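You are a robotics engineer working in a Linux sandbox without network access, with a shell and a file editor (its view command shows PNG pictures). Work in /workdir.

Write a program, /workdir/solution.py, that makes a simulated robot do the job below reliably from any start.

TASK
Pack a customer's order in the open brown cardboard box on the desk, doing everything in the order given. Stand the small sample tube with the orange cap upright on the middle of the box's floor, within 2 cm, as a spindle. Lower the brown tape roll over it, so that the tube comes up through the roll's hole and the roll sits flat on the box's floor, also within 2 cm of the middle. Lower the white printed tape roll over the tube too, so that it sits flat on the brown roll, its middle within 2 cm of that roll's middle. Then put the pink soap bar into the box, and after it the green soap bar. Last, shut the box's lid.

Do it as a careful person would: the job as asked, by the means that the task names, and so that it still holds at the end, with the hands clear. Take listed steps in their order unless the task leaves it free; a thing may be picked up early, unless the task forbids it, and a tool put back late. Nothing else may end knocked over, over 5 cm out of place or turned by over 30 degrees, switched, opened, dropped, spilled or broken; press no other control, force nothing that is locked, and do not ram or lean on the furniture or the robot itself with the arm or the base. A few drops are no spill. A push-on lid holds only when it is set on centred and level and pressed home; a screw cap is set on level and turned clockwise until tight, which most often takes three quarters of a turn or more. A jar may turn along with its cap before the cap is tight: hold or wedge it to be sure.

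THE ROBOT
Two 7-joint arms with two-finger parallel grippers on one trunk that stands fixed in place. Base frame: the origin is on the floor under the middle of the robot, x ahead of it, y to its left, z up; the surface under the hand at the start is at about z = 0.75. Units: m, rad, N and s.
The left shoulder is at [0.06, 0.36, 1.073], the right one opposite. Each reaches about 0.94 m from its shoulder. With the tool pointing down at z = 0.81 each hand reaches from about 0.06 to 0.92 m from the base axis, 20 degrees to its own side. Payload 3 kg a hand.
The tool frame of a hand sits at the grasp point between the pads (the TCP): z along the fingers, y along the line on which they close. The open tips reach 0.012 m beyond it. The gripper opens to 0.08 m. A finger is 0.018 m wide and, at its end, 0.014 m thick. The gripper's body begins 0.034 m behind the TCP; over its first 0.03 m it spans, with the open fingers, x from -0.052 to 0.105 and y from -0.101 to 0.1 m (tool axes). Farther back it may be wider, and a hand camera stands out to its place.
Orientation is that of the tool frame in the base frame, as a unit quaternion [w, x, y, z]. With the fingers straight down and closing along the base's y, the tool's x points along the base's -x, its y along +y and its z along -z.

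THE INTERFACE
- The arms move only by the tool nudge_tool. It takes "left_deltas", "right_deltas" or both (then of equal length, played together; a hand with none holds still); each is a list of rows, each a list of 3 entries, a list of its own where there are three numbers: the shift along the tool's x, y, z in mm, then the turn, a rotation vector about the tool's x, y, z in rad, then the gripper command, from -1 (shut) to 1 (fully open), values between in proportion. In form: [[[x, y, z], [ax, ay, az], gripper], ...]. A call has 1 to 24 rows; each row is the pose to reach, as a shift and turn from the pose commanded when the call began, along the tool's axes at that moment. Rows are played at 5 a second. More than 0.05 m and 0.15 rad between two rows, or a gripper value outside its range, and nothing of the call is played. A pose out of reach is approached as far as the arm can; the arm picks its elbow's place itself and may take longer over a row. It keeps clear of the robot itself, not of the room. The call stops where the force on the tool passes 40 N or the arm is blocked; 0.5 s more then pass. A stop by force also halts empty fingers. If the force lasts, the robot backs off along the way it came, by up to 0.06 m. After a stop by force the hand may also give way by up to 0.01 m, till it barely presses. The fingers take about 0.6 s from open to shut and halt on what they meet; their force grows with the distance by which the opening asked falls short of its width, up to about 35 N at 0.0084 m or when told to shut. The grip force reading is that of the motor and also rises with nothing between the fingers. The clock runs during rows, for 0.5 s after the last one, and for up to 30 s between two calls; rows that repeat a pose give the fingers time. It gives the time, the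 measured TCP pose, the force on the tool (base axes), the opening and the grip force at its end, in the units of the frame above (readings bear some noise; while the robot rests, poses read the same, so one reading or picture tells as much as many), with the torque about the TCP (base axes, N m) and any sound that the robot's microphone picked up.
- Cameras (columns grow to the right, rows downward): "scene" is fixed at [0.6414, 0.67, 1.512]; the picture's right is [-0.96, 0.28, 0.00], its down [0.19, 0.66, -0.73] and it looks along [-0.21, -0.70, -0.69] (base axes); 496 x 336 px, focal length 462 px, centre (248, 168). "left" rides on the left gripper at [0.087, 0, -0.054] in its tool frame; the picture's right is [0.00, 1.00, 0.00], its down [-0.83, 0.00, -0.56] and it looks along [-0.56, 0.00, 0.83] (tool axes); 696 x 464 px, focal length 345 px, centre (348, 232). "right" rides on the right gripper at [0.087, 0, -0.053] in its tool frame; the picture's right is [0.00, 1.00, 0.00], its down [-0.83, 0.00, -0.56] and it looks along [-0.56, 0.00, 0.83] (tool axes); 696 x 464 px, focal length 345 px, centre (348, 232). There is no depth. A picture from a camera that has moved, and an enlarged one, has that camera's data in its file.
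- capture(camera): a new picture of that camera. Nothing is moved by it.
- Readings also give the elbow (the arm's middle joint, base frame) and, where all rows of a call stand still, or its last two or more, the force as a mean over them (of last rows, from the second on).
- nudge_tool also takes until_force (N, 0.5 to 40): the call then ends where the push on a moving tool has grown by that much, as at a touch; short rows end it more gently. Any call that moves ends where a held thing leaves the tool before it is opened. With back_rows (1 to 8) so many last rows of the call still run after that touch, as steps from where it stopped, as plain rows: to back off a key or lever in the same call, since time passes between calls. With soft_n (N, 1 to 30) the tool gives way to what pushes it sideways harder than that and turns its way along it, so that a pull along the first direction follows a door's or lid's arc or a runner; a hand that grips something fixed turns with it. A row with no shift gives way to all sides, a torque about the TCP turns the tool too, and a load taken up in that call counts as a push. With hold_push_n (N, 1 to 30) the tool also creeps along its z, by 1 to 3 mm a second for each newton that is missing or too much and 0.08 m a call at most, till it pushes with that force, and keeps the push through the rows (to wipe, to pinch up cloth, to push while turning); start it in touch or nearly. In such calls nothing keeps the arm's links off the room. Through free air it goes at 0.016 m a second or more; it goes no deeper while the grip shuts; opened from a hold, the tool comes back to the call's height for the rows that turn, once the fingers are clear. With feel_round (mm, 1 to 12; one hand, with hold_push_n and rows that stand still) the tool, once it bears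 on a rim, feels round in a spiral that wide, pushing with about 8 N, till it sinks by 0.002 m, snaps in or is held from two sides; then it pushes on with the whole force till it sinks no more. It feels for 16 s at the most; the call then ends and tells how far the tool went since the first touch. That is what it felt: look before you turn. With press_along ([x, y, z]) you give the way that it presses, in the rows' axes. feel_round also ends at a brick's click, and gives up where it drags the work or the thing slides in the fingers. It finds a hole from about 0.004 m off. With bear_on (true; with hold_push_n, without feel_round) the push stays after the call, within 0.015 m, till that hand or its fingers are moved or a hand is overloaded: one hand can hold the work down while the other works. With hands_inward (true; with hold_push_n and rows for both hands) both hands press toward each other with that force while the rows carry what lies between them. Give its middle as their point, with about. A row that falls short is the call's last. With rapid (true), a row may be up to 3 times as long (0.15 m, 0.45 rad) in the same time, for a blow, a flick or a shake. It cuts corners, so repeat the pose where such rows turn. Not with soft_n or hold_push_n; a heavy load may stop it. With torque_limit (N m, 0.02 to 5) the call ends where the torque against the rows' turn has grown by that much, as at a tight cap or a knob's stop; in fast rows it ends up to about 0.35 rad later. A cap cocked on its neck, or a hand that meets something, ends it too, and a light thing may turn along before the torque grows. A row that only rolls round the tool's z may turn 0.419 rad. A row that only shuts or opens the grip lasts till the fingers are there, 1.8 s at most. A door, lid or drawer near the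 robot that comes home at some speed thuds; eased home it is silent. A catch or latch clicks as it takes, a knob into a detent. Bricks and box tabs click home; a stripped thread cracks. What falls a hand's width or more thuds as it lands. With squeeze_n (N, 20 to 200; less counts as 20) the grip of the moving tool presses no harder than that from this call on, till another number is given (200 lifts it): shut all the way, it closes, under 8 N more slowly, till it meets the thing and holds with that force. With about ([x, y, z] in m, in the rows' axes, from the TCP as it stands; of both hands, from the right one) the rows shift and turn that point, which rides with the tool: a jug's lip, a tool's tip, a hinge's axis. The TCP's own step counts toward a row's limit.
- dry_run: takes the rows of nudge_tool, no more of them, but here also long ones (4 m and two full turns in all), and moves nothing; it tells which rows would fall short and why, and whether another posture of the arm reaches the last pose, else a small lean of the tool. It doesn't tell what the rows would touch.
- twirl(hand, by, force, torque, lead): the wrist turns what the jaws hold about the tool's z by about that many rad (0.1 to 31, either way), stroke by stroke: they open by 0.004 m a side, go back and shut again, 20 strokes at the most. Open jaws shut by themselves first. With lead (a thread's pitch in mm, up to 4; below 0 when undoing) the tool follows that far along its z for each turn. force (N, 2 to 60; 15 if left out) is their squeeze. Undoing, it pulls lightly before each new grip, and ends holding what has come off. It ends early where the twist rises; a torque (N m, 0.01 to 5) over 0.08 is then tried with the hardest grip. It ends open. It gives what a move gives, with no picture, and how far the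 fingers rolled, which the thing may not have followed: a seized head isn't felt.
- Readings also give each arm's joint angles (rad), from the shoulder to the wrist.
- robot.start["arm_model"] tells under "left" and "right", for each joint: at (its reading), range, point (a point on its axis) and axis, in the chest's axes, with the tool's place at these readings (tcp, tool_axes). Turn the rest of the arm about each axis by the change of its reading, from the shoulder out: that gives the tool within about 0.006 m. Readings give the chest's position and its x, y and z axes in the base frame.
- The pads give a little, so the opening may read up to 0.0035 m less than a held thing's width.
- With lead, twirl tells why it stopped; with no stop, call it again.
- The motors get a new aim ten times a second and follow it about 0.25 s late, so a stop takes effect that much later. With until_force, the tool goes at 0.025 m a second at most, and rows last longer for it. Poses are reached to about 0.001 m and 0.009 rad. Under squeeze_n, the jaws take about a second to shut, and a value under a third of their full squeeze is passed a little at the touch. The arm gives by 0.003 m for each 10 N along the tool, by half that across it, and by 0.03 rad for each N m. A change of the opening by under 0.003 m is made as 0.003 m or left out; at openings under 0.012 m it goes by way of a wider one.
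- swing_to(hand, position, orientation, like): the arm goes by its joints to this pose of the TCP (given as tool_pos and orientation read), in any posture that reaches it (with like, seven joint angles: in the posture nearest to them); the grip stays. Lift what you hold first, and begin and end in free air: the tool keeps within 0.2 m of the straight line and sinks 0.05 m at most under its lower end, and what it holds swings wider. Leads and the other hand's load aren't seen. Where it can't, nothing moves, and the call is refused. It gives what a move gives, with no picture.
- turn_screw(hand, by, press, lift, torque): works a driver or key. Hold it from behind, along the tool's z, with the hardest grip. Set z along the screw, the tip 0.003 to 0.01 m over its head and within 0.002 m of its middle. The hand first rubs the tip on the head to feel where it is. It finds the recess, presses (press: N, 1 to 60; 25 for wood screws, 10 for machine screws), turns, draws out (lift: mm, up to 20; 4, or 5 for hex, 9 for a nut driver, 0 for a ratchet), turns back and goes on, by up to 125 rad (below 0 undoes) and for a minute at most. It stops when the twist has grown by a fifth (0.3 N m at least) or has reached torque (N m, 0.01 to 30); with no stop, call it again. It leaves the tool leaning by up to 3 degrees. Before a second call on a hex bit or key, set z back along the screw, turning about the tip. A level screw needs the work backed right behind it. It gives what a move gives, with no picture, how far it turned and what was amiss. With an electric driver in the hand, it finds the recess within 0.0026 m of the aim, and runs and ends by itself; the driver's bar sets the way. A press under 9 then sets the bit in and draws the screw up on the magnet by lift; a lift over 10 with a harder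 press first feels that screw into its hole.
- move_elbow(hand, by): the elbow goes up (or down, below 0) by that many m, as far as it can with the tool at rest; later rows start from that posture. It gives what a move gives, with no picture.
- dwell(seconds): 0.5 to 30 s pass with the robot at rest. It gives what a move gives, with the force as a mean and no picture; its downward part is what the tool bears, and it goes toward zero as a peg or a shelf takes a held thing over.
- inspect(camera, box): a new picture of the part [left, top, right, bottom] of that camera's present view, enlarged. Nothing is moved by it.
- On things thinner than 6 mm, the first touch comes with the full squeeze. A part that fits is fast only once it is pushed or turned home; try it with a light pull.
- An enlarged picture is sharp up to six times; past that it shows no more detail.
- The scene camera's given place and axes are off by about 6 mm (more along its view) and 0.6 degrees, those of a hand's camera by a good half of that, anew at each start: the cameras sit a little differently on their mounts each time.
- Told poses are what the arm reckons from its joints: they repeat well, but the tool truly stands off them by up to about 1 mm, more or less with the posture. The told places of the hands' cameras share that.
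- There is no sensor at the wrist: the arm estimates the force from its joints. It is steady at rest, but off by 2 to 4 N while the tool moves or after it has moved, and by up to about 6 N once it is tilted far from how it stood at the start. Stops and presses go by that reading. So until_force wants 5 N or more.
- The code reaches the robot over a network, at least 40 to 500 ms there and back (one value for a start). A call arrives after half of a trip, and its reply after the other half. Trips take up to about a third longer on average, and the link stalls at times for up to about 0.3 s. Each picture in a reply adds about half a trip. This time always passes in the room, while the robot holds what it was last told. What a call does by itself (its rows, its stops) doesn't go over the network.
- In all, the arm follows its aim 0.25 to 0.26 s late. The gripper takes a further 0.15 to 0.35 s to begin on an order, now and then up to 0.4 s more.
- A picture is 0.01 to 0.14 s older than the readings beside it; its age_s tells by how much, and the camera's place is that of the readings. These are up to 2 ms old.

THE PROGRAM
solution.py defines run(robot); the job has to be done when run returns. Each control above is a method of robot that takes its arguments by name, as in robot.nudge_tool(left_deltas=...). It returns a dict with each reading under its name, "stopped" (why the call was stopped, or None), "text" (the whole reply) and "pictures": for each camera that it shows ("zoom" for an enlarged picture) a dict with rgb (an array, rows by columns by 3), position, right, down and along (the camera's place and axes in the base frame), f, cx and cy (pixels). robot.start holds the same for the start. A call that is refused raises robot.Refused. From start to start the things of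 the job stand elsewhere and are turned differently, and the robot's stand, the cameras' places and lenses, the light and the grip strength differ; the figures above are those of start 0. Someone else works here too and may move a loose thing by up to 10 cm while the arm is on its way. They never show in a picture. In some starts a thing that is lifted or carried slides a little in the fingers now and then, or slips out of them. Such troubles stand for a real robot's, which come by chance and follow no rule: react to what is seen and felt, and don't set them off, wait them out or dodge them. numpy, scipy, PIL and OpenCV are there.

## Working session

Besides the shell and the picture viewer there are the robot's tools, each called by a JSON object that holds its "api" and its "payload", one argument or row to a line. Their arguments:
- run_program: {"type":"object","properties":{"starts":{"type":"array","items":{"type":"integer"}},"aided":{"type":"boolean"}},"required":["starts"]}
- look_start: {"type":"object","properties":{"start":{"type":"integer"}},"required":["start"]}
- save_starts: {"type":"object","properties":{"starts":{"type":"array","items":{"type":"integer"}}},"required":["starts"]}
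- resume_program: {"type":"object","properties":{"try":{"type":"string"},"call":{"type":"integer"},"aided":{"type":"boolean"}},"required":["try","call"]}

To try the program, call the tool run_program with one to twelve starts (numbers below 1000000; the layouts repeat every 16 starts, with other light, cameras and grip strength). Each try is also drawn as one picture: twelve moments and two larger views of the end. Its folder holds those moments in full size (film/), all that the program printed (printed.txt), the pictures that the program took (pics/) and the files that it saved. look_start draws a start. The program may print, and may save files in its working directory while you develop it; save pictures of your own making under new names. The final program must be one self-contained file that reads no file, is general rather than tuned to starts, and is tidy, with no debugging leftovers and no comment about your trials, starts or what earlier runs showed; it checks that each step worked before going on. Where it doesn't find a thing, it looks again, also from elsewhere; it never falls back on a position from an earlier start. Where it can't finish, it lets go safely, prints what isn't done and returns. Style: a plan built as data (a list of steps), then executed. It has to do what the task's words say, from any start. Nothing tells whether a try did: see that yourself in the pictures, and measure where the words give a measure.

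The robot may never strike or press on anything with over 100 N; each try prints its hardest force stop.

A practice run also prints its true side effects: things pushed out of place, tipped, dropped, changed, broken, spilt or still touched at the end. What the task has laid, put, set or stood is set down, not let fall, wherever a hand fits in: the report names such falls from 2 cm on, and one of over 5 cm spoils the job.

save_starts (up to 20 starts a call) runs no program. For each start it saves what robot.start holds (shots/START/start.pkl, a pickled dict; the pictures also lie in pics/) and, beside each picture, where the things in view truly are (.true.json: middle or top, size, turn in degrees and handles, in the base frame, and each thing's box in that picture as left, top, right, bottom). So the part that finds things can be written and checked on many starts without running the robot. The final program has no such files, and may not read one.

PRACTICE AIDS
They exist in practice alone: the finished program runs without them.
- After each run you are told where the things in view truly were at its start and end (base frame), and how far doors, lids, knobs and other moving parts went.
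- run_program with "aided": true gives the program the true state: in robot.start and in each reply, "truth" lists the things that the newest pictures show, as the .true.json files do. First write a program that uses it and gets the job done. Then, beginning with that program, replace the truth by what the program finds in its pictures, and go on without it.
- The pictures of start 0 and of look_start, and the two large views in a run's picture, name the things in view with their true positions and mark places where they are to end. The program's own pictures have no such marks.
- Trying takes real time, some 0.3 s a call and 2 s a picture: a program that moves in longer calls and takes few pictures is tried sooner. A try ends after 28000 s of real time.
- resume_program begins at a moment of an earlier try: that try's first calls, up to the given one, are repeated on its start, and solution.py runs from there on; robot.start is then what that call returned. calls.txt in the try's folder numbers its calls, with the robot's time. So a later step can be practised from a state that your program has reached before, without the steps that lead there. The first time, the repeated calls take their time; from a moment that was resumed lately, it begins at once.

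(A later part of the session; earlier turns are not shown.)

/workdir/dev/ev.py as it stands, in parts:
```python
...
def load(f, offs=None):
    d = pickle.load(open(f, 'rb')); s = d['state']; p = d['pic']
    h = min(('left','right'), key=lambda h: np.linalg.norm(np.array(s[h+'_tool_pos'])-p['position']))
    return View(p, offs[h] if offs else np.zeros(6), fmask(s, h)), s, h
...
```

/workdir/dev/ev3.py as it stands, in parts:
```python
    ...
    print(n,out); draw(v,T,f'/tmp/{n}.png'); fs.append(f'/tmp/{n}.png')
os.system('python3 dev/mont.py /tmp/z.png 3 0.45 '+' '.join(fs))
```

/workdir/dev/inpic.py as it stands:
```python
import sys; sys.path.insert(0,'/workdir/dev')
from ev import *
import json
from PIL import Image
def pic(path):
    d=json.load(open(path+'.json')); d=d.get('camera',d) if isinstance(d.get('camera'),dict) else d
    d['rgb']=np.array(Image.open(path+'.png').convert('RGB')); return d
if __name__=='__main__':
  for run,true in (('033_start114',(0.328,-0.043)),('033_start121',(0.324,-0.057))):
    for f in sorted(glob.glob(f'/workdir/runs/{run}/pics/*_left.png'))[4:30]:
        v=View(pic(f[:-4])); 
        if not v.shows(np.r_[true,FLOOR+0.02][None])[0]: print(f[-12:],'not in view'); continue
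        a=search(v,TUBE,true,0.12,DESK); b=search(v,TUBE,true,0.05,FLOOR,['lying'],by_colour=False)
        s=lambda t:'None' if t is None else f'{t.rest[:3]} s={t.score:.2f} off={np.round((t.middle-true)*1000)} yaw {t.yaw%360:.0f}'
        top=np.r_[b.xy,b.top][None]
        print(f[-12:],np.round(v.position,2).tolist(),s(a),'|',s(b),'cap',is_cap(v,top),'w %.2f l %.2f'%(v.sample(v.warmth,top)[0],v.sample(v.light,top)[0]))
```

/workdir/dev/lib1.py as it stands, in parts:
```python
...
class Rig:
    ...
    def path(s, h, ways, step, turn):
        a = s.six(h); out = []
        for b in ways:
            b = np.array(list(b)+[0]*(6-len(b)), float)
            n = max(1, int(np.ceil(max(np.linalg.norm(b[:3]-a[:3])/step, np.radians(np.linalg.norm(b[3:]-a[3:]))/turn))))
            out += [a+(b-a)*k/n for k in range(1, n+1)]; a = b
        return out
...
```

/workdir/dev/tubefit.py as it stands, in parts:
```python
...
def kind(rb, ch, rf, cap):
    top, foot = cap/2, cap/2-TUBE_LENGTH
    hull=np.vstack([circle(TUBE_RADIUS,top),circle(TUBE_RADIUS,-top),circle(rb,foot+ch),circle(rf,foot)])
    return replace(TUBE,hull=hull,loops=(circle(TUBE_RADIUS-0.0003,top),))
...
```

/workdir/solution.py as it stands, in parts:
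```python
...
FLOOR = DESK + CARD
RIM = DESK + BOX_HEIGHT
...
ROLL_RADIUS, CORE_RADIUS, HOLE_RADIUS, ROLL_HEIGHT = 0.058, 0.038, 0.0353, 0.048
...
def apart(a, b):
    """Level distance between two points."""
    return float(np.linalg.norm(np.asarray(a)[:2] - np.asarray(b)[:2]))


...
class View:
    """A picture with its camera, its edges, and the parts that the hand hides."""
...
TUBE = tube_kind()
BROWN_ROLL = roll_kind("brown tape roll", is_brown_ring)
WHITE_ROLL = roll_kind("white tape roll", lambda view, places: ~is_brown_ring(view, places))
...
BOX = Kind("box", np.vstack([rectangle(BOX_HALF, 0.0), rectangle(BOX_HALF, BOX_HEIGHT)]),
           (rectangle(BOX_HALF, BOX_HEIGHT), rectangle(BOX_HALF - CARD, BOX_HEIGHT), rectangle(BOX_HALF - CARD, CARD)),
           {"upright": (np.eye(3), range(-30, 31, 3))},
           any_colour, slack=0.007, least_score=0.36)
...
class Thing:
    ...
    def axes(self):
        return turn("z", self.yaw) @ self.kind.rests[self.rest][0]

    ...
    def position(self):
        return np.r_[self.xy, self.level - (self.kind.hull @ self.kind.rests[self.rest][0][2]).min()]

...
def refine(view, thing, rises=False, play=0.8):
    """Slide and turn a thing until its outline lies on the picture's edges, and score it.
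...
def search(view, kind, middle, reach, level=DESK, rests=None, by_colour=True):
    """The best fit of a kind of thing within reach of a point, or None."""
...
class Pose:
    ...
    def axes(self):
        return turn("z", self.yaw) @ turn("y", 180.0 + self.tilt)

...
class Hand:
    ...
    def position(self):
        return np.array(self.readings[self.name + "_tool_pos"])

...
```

{"api": "run_program", "payload": {
  "starts": [136,137,138,139,140,141,142,143,144,145,146,147]
}}

```text
start 136: the program ran to its end; ended at 426 s after 208 calls; force stops 0; side effects: none; picture: runs/051_start136/film.png
truly, at the start (base frame, m): emulsion sample tube middle [0.556, 0.038, 0.788], turned -134.0 degrees; brown tape roll middle [0.522, -0.078, 0.774], turned 51.0 degrees; printed tape roll middle [0.517, 0.299, 0.774], turned -66.0 degrees; unstamped soap bar middle [0.687, 0.123, 0.762], turned -78.0 degrees; toner box middle [0.288, -0.098, 0.806], turned 92.0 degrees; unstamped soap bar middle [0.677, -0.073, 0.762], turned -45.0 degrees; toner box lid middle [0.157, -0.102, 0.94], turned to 120.0 degrees (shut 0.0, open 130.0)
truly, at the end (base frame, m): toner box middle [0.288, -0.098, 0.806], turned 92.0 degrees; toner box lid middle [0.293, -0.098, 0.865], turned to -0.0 degrees (shut 0.0, open 130.0); large white wrapping sheet middle [0.622, 0.455, 0.75], its own corners [[0.768, 0.07, 0.75], [0.836, 0.807, 0.75], [0.477, 0.84, 0.751], [0.409, 0.104, 0.75]], 100% lying open
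truly, parts that move: toner box lid turns from 0 (shut) to 130 (open) degrees: 120 at the start, -0 to 120.1 on the way, -0 at the end
Done: stand the tube on the middle of the box's floor.
Done: lower the brown tape roll over the tube.
Done: lower the white tape roll onto the brown one.
Trouble with 'put the pink soap bar into the box': the pink soap bar slipped out of the fingers.
Trouble with 'put the pink soap bar into the box': the pink soap bar slipped out of the fingers.
Done: put the pink soap bar into the box.
Done: put the green soap bar into the box.
Done: see that the box stands in its place.
Done: shut the lid.

start 137: the program ran to its end; ended at 522 s after 287 calls; force stops 0; side effects: none; picture: runs/051_start137/film.png
truly, at the start (base frame, m): emulsion sample tube middle [0.454, -0.057, 0.788], turned 136.0 degrees; toner box top [0.311, -0.102, 0.754], turned 87.0 degrees; brown tape roll middle [0.572, -0.04, 0.774], turned 7.0 degrees; printed tape roll middle [0.548, 0.325, 0.774], turned -7.0 degrees; unstamped soap bar middle [0.546, 0.145, 0.762], turned 160.0 degrees; toner box middle [0.311, -0.102, 0.806], turned 87.0 degrees; unstamped soap bar middle [0.729, -0.089, 0.762], turned 126.0 degrees; toner box lid middle [0.18, -0.095, 0.94], turned to 120.0 degrees (shut 0.0, open 130.0)
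truly, at the end (base frame, m): toner box middle [0.311, -0.102, 0.806], turned 87.0 degrees; toner box lid middle [0.316, -0.102, 0.865], turned to -0.0 degrees (shut 0.0, open 130.0); large white wrapping sheet middle [0.621, 0.454, 0.75], its own corners [[0.765, 0.069, 0.75], [0.837, 0.805, 0.75], [0.478, 0.84, 0.751], [0.406, 0.104, 0.75]], 100% lying open
truly, parts that move: toner box lid turns from 0 (shut) to 130 (open) degrees: 120 at the start, -0 to 120.1 on the way, -0 at the end; top desk pedestal drawer slides from 0 (shut) to 425 (open) mm: 0 at the start, 0 to 0 on the way, 0 at the end; middle desk pedestal drawer slides from 0 (shut) to 425 (open) mm: 0 at the start, 0 to 0 on the way, 0 at the end
Trouble with 'stand the tube on the middle of the box's floor': the tube slipped out of the fingers.
Trouble with 'stand the tube on the middle of the box's floor': the tube does not stay where it was seen.
Trouble with 'stand the tube on the middle of the box's floor': the tube slipped out of the fingers.
Done: stand the tube on the middle of the box's floor.
Done: lower the brown tape roll over the tube.
Done: lower the white tape roll onto the brown one.
Done: put the pink soap bar into the box.
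Done: put the green soap bar into the box.
Done: see that the box stands in its place.
Done: shut the lid.

start 138: the program ran to its end; ended at 324 s after 174 calls; force stops 0; side effects: none; picture: runs/051_start138/film.png
truly, at the start (base frame, m): emulsion sample tube middle [0.549, 0.054, 0.788], turned 18.0 degrees; toner box top [0.288, -0.098, 0.754], turned 92.0 degrees; brown tape roll middle [0.579, -0.085, 0.774], turned 83.0 degrees; printed tape roll middle [0.523, 0.264, 0.774], turned -93.0 degrees; unstamped soap bar middle [0.661, 0.113, 0.762], turned -166.0 degrees; toner box middle [0.288, -0.098, 0.806], turned 92.0 degrees; unstamped soap bar middle [0.706, -0.026, 0.762], turned -140.0 degrees; toner box lid middle [0.157, -0.102, 0.94], turned to 120.0 degrees (shut 0.0, open 130.0)
truly, at the end (base frame, m): toner box middle [0.288, -0.098, 0.806], turned 92.0 degrees; toner box lid middle [0.293, -0.098, 0.865], turned to -0.0 degrees (shut 0.0, open 130.0); large white wrapping sheet middle [0.622, 0.455, 0.75], its own corners [[0.765, 0.069, 0.75], [0.837, 0.806, 0.75], [0.478, 0.841, 0.751], [0.407, 0.104, 0.75]], 100% lying open
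truly, parts that move: toner box lid turns from 0 (shut) to 130 (open) degrees: 120 at the start, -0 to 120.1 on the way, -0 at the end
Done: stand the tube on the middle of the box's floor.
Done: lower the brown tape roll over the tube.
Done: lower the white tape roll onto the brown one.
Done: put the pink soap bar into the box.
Done: put the green soap bar into the box.
Done: see that the box stands in its place.
Done: shut the lid.

start 139: the program ran to its end; ended at 320 s after 169 calls; force stops 0; side effects: none; picture: runs/051_start139/film.png
truly, at the start (base frame, m): emulsion sample tube middle [0.605, 0.055, 0.788], turned -41.0 degrees; toner box top [0.288, -0.098, 0.754], turned 92.0 degrees; brown tape roll middle [0.479, -0.029, 0.774], turned -78.0 degrees; printed tape roll middle [0.518, 0.288, 0.774], turned -8.0 degrees; unstamped soap bar middle [0.566, 0.175, 0.762], turned -11.0 degrees; toner box middle [0.288, -0.098, 0.806], turned 92.0 degrees; unstamped soap bar middle [0.677, -0.094, 0.762], turned -62.0 degrees; toner box lid middle [0.157, -0.102, 0.94], turned to 120.0 degrees (shut 0.0, open 130.0)
truly, at the end (base frame, m): toner box middle [0.288, -0.098, 0.806], turned 92.0 degrees; toner box lid middle [0.293, -0.098, 0.865], turned to -0.0 degrees (shut 0.0, open 130.0); large white wrapping sheet middle [0.622, 0.455, 0.75], its own corners [[0.766, 0.069, 0.75], [0.837, 0.806, 0.75], [0.478, 0.84, 0.751], [0.407, 0.104, 0.75]], 100% lying open
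truly, parts that move: toner box lid turns from 0 (shut) to 130 (open) degrees: 120 at the start, -0 to 120 on the way, -0 at the end; middle desk pedestal drawer slides from 0 (shut) to 425 (open) mm: 0 at the start, 0 to 0 on the way, 0 at the end
Done: stand the tube on the middle of the box's floor.
Done: lower the brown tape roll over the tube.
Done: lower the white tape roll onto the brown one.
Done: put the pink soap bar into the box.
Done: put the green soap bar into the box.
Done: see that the box stands in its place.
Done: shut the lid.

start 140: the program ran to its end; ended at 362 s after 171 calls; force stops 0; side effects: none; picture: runs/051_start140/film.png
truly, at the start (base frame, m): emulsion sample tube middle [0.507, 0.07, 0.788], turned 86.0 degrees; toner box top [0.288, -0.098, 0.754], turned 92.0 degrees; brown tape roll middle [0.577, -0.088, 0.774], turned -54.0 degrees; printed tape roll middle [0.507, 0.193, 0.774], turned -157.0 degrees; unstamped soap bar middle [0.725, 0.078, 0.762], turned -30.0 degrees; toner box middle [0.288, -0.098, 0.806], turned 92.0 degrees; unstamped soap bar middle [0.75, -0.038, 0.762], turned 172.0 degrees; toner box lid middle [0.157, -0.102, 0.94], turned to 120.0 degrees (shut 0.0, open 130.0)
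truly, at the end (base frame, m): toner box middle [0.288, -0.098, 0.806], turned 92.0 degrees; toner box lid middle [0.293, -0.098, 0.865], turned to -0.0 degrees (shut 0.0, open 130.0); large white wrapping sheet middle [0.622, 0.455, 0.75], its own corners [[0.766, 0.069, 0.75], [0.837, 0.806, 0.75], [0.478, 0.841, 0.751], [0.407, 0.104, 0.75]], 100% lying open
truly, parts that move: toner box lid turns from 0 (shut) to 130 (open) degrees: 120 at the start, -0 to 120 on the way, -0 at the end; top desk pedestal drawer slides from 0 (shut) to 425 (open) mm: 0 at the start, 0 to 0 on the way, 0 at the end; middle desk pedestal drawer slides from 0 (shut) to 425 (open) mm: 0 at the start, 0 to 0 on the way, 0 at the end
Done: stand the tube on the middle of the box's floor.
Done: lower the brown tape roll over the tube.
Done: lower the white tape roll onto the brown one.
Done: put the pink soap bar into the box.
Done: put the green soap bar into the box.
Done: see that the box stands in its place.
Done: shut the lid.

start 141: the program ran to its end; ended at 340 s after 170 calls; force stops 0; side effects: none; picture: runs/051_start141/film.png
truly, at the start (base frame, m): emulsion sample tube middle [0.564, -0.073, 0.788], turned -74.0 degrees; brown tape roll middle [0.462, -0.064, 0.774], turned -11.0 degrees; printed tape roll middle [0.513, 0.242, 0.774], turned -27.0 degrees; unstamped soap bar middle [0.733, 0.144, 0.762], turned 179.0 degrees; toner box middle [0.288, -0.098, 0.806], turned 92.0 degrees; unstamped soap bar middle [0.684, -0.032, 0.762], turned -28.0 degrees; toner box lid middle [0.157, -0.102, 0.94], turned to 120.0 degrees (shut 0.0, open 130.0)
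truly, at the end (base frame, m): toner box middle [0.288, -0.098, 0.806], turned 92.0 degrees; toner box lid middle [0.293, -0.098, 0.865], turned to -0.0 degrees (shut 0.0, open 130.0); large white wrapping sheet middle [0.622, 0.455, 0.75], its own corners [[0.765, 0.07, 0.75], [0.836, 0.806, 0.75], [0.478, 0.841, 0.751], [0.407, 0.104, 0.75]], 100% lying open
truly, parts that move: toner box lid turns from 0 (shut) to 130 (open) degrees: 120 at the start, -0 to 120 on the way, -0 at the end
Done: stand the tube on the middle of the box's floor.
Done: lower the brown tape roll over the tube.
Done: lower the white tape roll onto the brown one.
Done: put the pink soap bar into the box.
Done: put the green soap bar into the box.
Done: see that the box stands in its place.
Done: shut the lid.

start 142: the program ran to its end; ended at 362 s after 171 calls; force stops 0; side effects: none; picture: runs/051_start142/film.png
truly, at the start (base frame, m): emulsion sample tube middle [0.542, 0.029, 0.788], turned -58.0 degrees; brown tape roll middle [0.549, -0.093, 0.774], turned -166.0 degrees; printed tape roll middle [0.542, 0.258, 0.774], turned 91.0 degrees; unstamped soap bar middle [0.714, 0.076, 0.762], turned -141.0 degrees; toner box middle [0.288, -0.098, 0.806], turned 92.0 degrees; unstamped soap bar middle [0.711, -0.094, 0.762], turned 124.0 degrees; toner box lid middle [0.157, -0.102, 0.94], turned to 120.0 degrees (shut 0.0, open 130.0)
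truly, at the end (base frame, m): toner box middle [0.288, -0.098, 0.806], turned 92.0 degrees; toner box lid middle [0.293, -0.098, 0.865], turned to -0.0 degrees (shut 0.0, open 130.0); large white wrapping sheet middle [0.622, 0.455, 0.75], its own corners [[0.766, 0.069, 0.75], [0.837, 0.806, 0.75], [0.478, 0.84, 0.751], [0.407, 0.104, 0.75]], 100% lying open
truly, parts that move: toner box lid turns from 0 (shut) to 130 (open) degrees: 120 at the start, -0 to 120 on the way, -0 at the end
Done: stand the tube on the middle of the box's floor.
Done: lower the brown tape roll over the tube.
Done: lower the white tape roll onto the brown one.
Done: put the pink soap bar into the box.
Done: put the green soap bar into the box.
Done: see that the box stands in its place.
Done: shut the lid.

start 143: the program ran to its end; ended at 330 s after 170 calls; force stops 0; side effects: none; picture: runs/051_start143/film.png
truly, at the start (base frame, m): emulsion sample tube middle [0.641, -0.068, 0.788], turned 138.0 degrees; brown tape roll middle [0.474, -0.08, 0.774], turned -47.0 degrees; printed tape roll middle [0.528, 0.37, 0.774], turned 97.0 degrees; unstamped soap bar middle [0.536, 0.193, 0.762], turned -141.0 degrees; toner box middle [0.288, -0.098, 0.806], turned 92.0 degrees; unstamped soap bar middle [0.715, -0.032, 0.762], turned 96.0 degrees; toner box lid middle [0.157, -0.102, 0.94], turned to 120.0 degrees (shut 0.0, open 130.0)
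truly, at the end (base frame, m): toner box middle [0.288, -0.098, 0.806], turned 92.0 degrees; toner box lid middle [0.293, -0.098, 0.865], turned to -0.0 degrees (shut 0.0, open 130.0); large white wrapping sheet middle [0.622, 0.456, 0.75], its own corners [[0.765, 0.07, 0.75], [0.836, 0.807, 0.75], [0.478, 0.841, 0.751], [0.407, 0.105, 0.75]], 100% lying open
truly, parts that move: toner box lid turns from 0 (shut) to 130 (open) degrees: 120 at the start, -0 to 120 on the way, -0 at the end
Done: stand the tube on the middle of the box's floor.
Done: lower the brown tape roll over the tube.
Done: lower the white tape roll onto the brown one.
Done: put the pink soap bar into the box.
Done: put the green soap bar into the box.
Done: see that the box stands in its place.
Done: shut the lid.

start 144: the program ran to its end; ended at 550 s after 289 calls; force stops 0; side effects: none; picture: runs/051_start144/film.png
truly, at the start (base frame, m): emulsion sample tube middle [0.667, 0.027, 0.788], turned 167.0 degrees; brown tape roll middle [0.513, -0.053, 0.774], turned -69.0 degrees; printed tape roll middle [0.502, 0.195, 0.774], turned 122.0 degrees; unstamped soap bar middle [0.69, 0.119, 0.762], turned 119.0 degrees; toner box middle [0.288, -0.098, 0.806], turned 92.0 degrees; unstamped soap bar middle [0.71, -0.086, 0.762], turned 162.0 degrees; toner box lid middle [0.157, -0.102, 0.94], turned to 120.0 degrees (shut 0.0, open 130.0)
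truly, at the end (base frame, m): toner box middle [0.289, -0.098, 0.806], turned 92.0 degrees; toner box lid middle [0.293, -0.098, 0.865], turned to -0.0 degrees (shut 0.0, open 130.0); large white wrapping sheet middle [0.621, 0.455, 0.75], its own corners [[0.766, 0.069, 0.75], [0.835, 0.806, 0.75], [0.477, 0.84, 0.751], [0.407, 0.103, 0.75]], 100% lying open
truly, parts that move: toner box lid turns from 0 (shut) to 130 (open) degrees: 120 at the start, -0 to 120 on the way, -0 at the end
Trouble with 'stand the tube on the middle of the box's floor': the tube slipped out of the fingers.
Done: stand the tube on the middle of the box's floor.
Done: lower the brown tape roll over the tube.
Done: lower the white tape roll onto the brown one.
Trouble with 'put the pink soap bar into the box': the pink soap bar slipped out of the fingers.
Done: put the pink soap bar into the box.
Done: put the green soap bar into the box.
Done: see that the box stands in its place.
Done: shut the lid.

start 145: the program ran to its end; ended at 349 s after 188 calls; force stops 0; side effects: none; picture: runs/051_start145/film.png
truly, at the start (base frame, m): emulsion sample tube middle [0.486, 0.077, 0.788], turned -59.0 degrees; brown tape roll middle [0.527, -0.077, 0.774], turned 46.0 degrees; printed tape roll middle [0.523, 0.227, 0.774], turned -76.0 degrees; unstamped soap bar middle [0.675, 0.102, 0.762], turned -151.0 degrees; toner box middle [0.288, -0.098, 0.806], turned 92.0 degrees; unstamped soap bar middle [0.679, -0.086, 0.762], turned -2.0 degrees; toner box lid middle [0.157, -0.102, 0.94], turned to 120.0 degrees (shut 0.0, open 130.0)
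truly, at the end (base frame, m): toner box middle [0.288, -0.098, 0.806], turned 92.0 degrees; toner box lid middle [0.293, -0.098, 0.865], turned to -0.0 degrees (shut 0.0, open 130.0); large white wrapping sheet middle [0.622, 0.455, 0.75], its own corners [[0.766, 0.07, 0.75], [0.836, 0.806, 0.75], [0.478, 0.841, 0.751], [0.407, 0.104, 0.75]], 100% lying open
truly, parts that move: toner box lid turns from 0 (shut) to 130 (open) degrees: 120 at the start, -0 to 120 on the way, -0 at the end
Done: stand the tube on the middle of the box's floor.
Done: lower the brown tape roll over the tube.
Done: lower the white tape roll onto the brown one.
Trouble with 'put the pink soap bar into the box': the pink soap bar slipped out of the fingers.
Done: put the pink soap bar into the box.
Done: put the green soap bar into the box.
Done: see that the box stands in its place.
Done: shut the lid.

start 146: the program ran to its end; ended at 319 s after 166 calls; force stops 0; side effects: none; picture: runs/051_start146/film.png
truly, at the start (base frame, m): emulsion sample tube middle [0.457, 0.075, 0.788], turned 124.0 degrees; brown tape roll middle [0.629, -0.08, 0.774], turned 2.0 degrees; printed tape roll middle [0.496, 0.195, 0.774], turned 176.0 degrees; unstamped soap bar middle [0.729, 0.145, 0.762], turned 2.0 degrees; toner box middle [0.288, -0.098, 0.806], turned 92.0 degrees; unstamped soap bar middle [0.745, -0.089, 0.762], turned 112.0 degrees; toner box lid middle [0.157, -0.102, 0.94], turned to 120.0 degrees (shut 0.0, open 130.0)
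truly, at the end (base frame, m): toner box middle [0.288, -0.098, 0.806], turned 92.0 degrees; toner box lid middle [0.293, -0.098, 0.865], turned to -0.0 degrees (shut 0.0, open 130.0); large white wrapping sheet middle [0.622, 0.455, 0.75], its own corners [[0.766, 0.069, 0.75], [0.837, 0.806, 0.75], [0.478, 0.841, 0.751], [0.407, 0.104, 0.75]], 100% lying open
truly, parts that move: toner box lid turns from 0 (shut) to 130 (open) degrees: 120 at the start, -0 to 120.1 on the way, -0 at the end
Done: stand the tube on the middle of the box's floor.
Done: lower the brown tape roll over the tube.
Done: lower the white tape roll onto the brown one.
Done: put the pink soap bar into the box.
Done: put the green soap bar into the box.
Done: see that the box stands in its place.
Done: shut the lid.

start 147: the program ran to its end; ended at 321 s after 168 calls; force stops 0; side effects: none; picture: runs/051_start147/film.png
truly, at the start (base frame, m): emulsion sample tube middle [0.623, 0.07, 0.788], turned -80.0 degrees; toner box top [0.313, -0.032, 0.754], turned 90.0 degrees; brown tape roll middle [0.508, -0.048, 0.774], turned 173.0 degrees; printed tape roll middle [0.516, 0.296, 0.774], turned -20.0 degrees; unstamped soap bar middle [0.722, 0.086, 0.762], turned 122.0 degrees; toner box middle [0.313, -0.032, 0.806], turned 90.0 degrees; unstamped soap bar middle [0.701, -0.094, 0.762], turned 179.0 degrees; toner box lid middle [0.182, -0.032, 0.94], turned to 120.0 degrees (shut 0.0, open 130.0)
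truly, at the end (base frame, m): toner box middle [0.313, -0.032, 0.806], turned 90.0 degrees; unstamped soap bar middle [0.333, 0.067, 0.792], turned -2.0 degrees; toner box lid middle [0.318, -0.032, 0.865], turned to -0.0 degrees (shut 0.0, open 130.0); large white wrapping sheet middle [0.622, 0.455, 0.75], its own corners [[0.765, 0.069, 0.75], [0.837, 0.806, 0.75], [0.478, 0.841, 0.751], [0.407, 0.104, 0.75]], 100% lying open
truly, parts that move: toner box lid turns from 0 (shut) to 130 (open) degrees: 120 at the start, -0 to 120.1 on the way, -0 at the end
Done: stand the tube on the middle of the box's floor.
Done: lower the brown tape roll over the tube.
Done: lower the white tape roll onto the brown one.
Done: put the pink soap bar into the box.
Done: put the green soap bar into the box.
Done: see that the box stands in its place.
Done: shut the lid.
```

```bash
cd /workdir && cat > dev/final.py <<'E'
import sys; A=sys.argv[1:]; sys.path.insert(0,'/workdir/dev')
from ev import *
from inpic import pic
def measure(f,kind,level):
    p=pic(f[:-4])
    if p['along'][2]>-0.97 or not 1.1<p['position'][2]<1.125 or p['position'][0]>0.4: return
    v=View(p); mid=v.position+v.axes[2]*(RIM-v.position[2])/v.axes[2][2]
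    b=search(v,BOX,mid[:2],0.03); w=search(v,kind,b.xy,0.03,level,by_colour=False); t=search(v,TUBE,b.xy,0.03,FLOOR,['upright'])
    if not w or w.score<0.33 or not t: return
    im=np.ascontiguousarray(p['rgb'][60:350,130:570,::-1]); im=cv2.resize(im,None,fx=0.52,fy=0.52,interpolation=cv2.INTER_AREA); cv2.putText(im,f.split('/')[3][-3:],(5,20),0,0.6,(0,0,255),2)
    return im,f'{kind.name[:5]} off {apart(w.xy,b.xy)*1000:.1f} height {(refine(v,w,True).level-w.level)*1000:+.1f} tube off {apart(t.xy,b.xy)*1000:.1f} mm'
ims=[]
for d in sorted(glob.glob(f'/workdir/runs/{A[0]}_start*')):
    fs=sorted(glob.glob(d+'/pics/*t.png'),key=lambda f:int(os.path.basename(f).split('_')[0]))
    r=[next(filter(None,(measure(f,k,l) for f in g)),None) for k,l,g in ((BROWN_ROLL,FLOOR,fs[4:]),(WHITE_ROLL,FLOOR+ROLL_HEIGHT,fs[-3::-1]))]
    print(d[-3:],' | '.join(x[1] if x else 'none' for x in r),flush=True); ims+=[x[0] for x in r if x]
while len(ims)%6: ims.append(ims[0]*0)
cv2.imwrite('/tmp/z.png',np.vstack([np.hstack(ims[i:i+6]) for i in range(0,len(ims),6)]))
E
python3 dev/final.py 051; cmp solution.py runs/051_start147/solution.py && echo "solution.py is the tried one"
```

```text
136 brown off 1.4 height +0.0 tube off 1.0 mm | white off 0.2 height +0.9 tube off 1.1 mm
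137 brown off 1.1 height -2.9 tube off 1.4 mm | white off 1.7 height -1.7 tube off 1.7 mm
138 brown off 2.5 height +5.1 tube off 2.8 mm | white off 1.6 height +5.7 tube off 2.7 mm
139 brown off 1.0 height -2.1 tube off 1.6 mm | white off 2.6 height -1.1 tube off 1.6 mm
140 brown off 2.6 height +6.3 tube off 2.7 mm | white off 1.9 height +7.9 tube off 2.6 mm
141 brown off 5.5 height +7.5 tube off 7.0 mm | white off 4.8 height +8.0 tube off 7.3 mm
142 brown off 1.0 height -1.5 tube off 1.7 mm | white off 4.0 height -0.3 tube off 1.8 mm
143 brown off 1.2 height +4.2 tube off 3.9 mm | white off 1.4 height +4.6 tube off 3.6 mm
144 brown off 1.5 height +3.9 tube off 3.6 mm | white off 1.6 height +5.7 tube off 4.1 mm
145 brown off 5.0 height +3.3 tube off 0.5 mm | white off 0.8 height +4.6 tube off 0.7 mm
146 brown off 5.9 height -1.5 tube off 3.2 mm | white off 3.0 height -0.5 tube off 3.2 mm
147 brown off 2.4 height -2.4 tube off 1.5 mm | white off 1.5 height +3.2 tube off 0.3 mm
solution.py is the tried one
```

View /tmp/z.png

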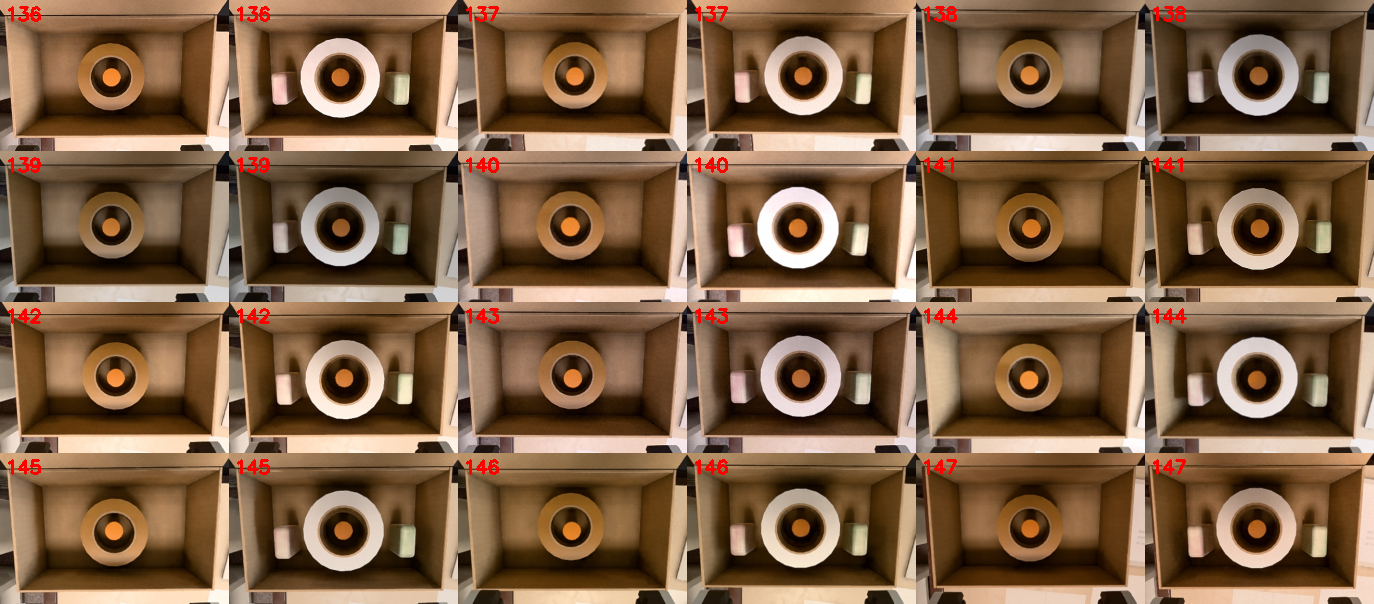

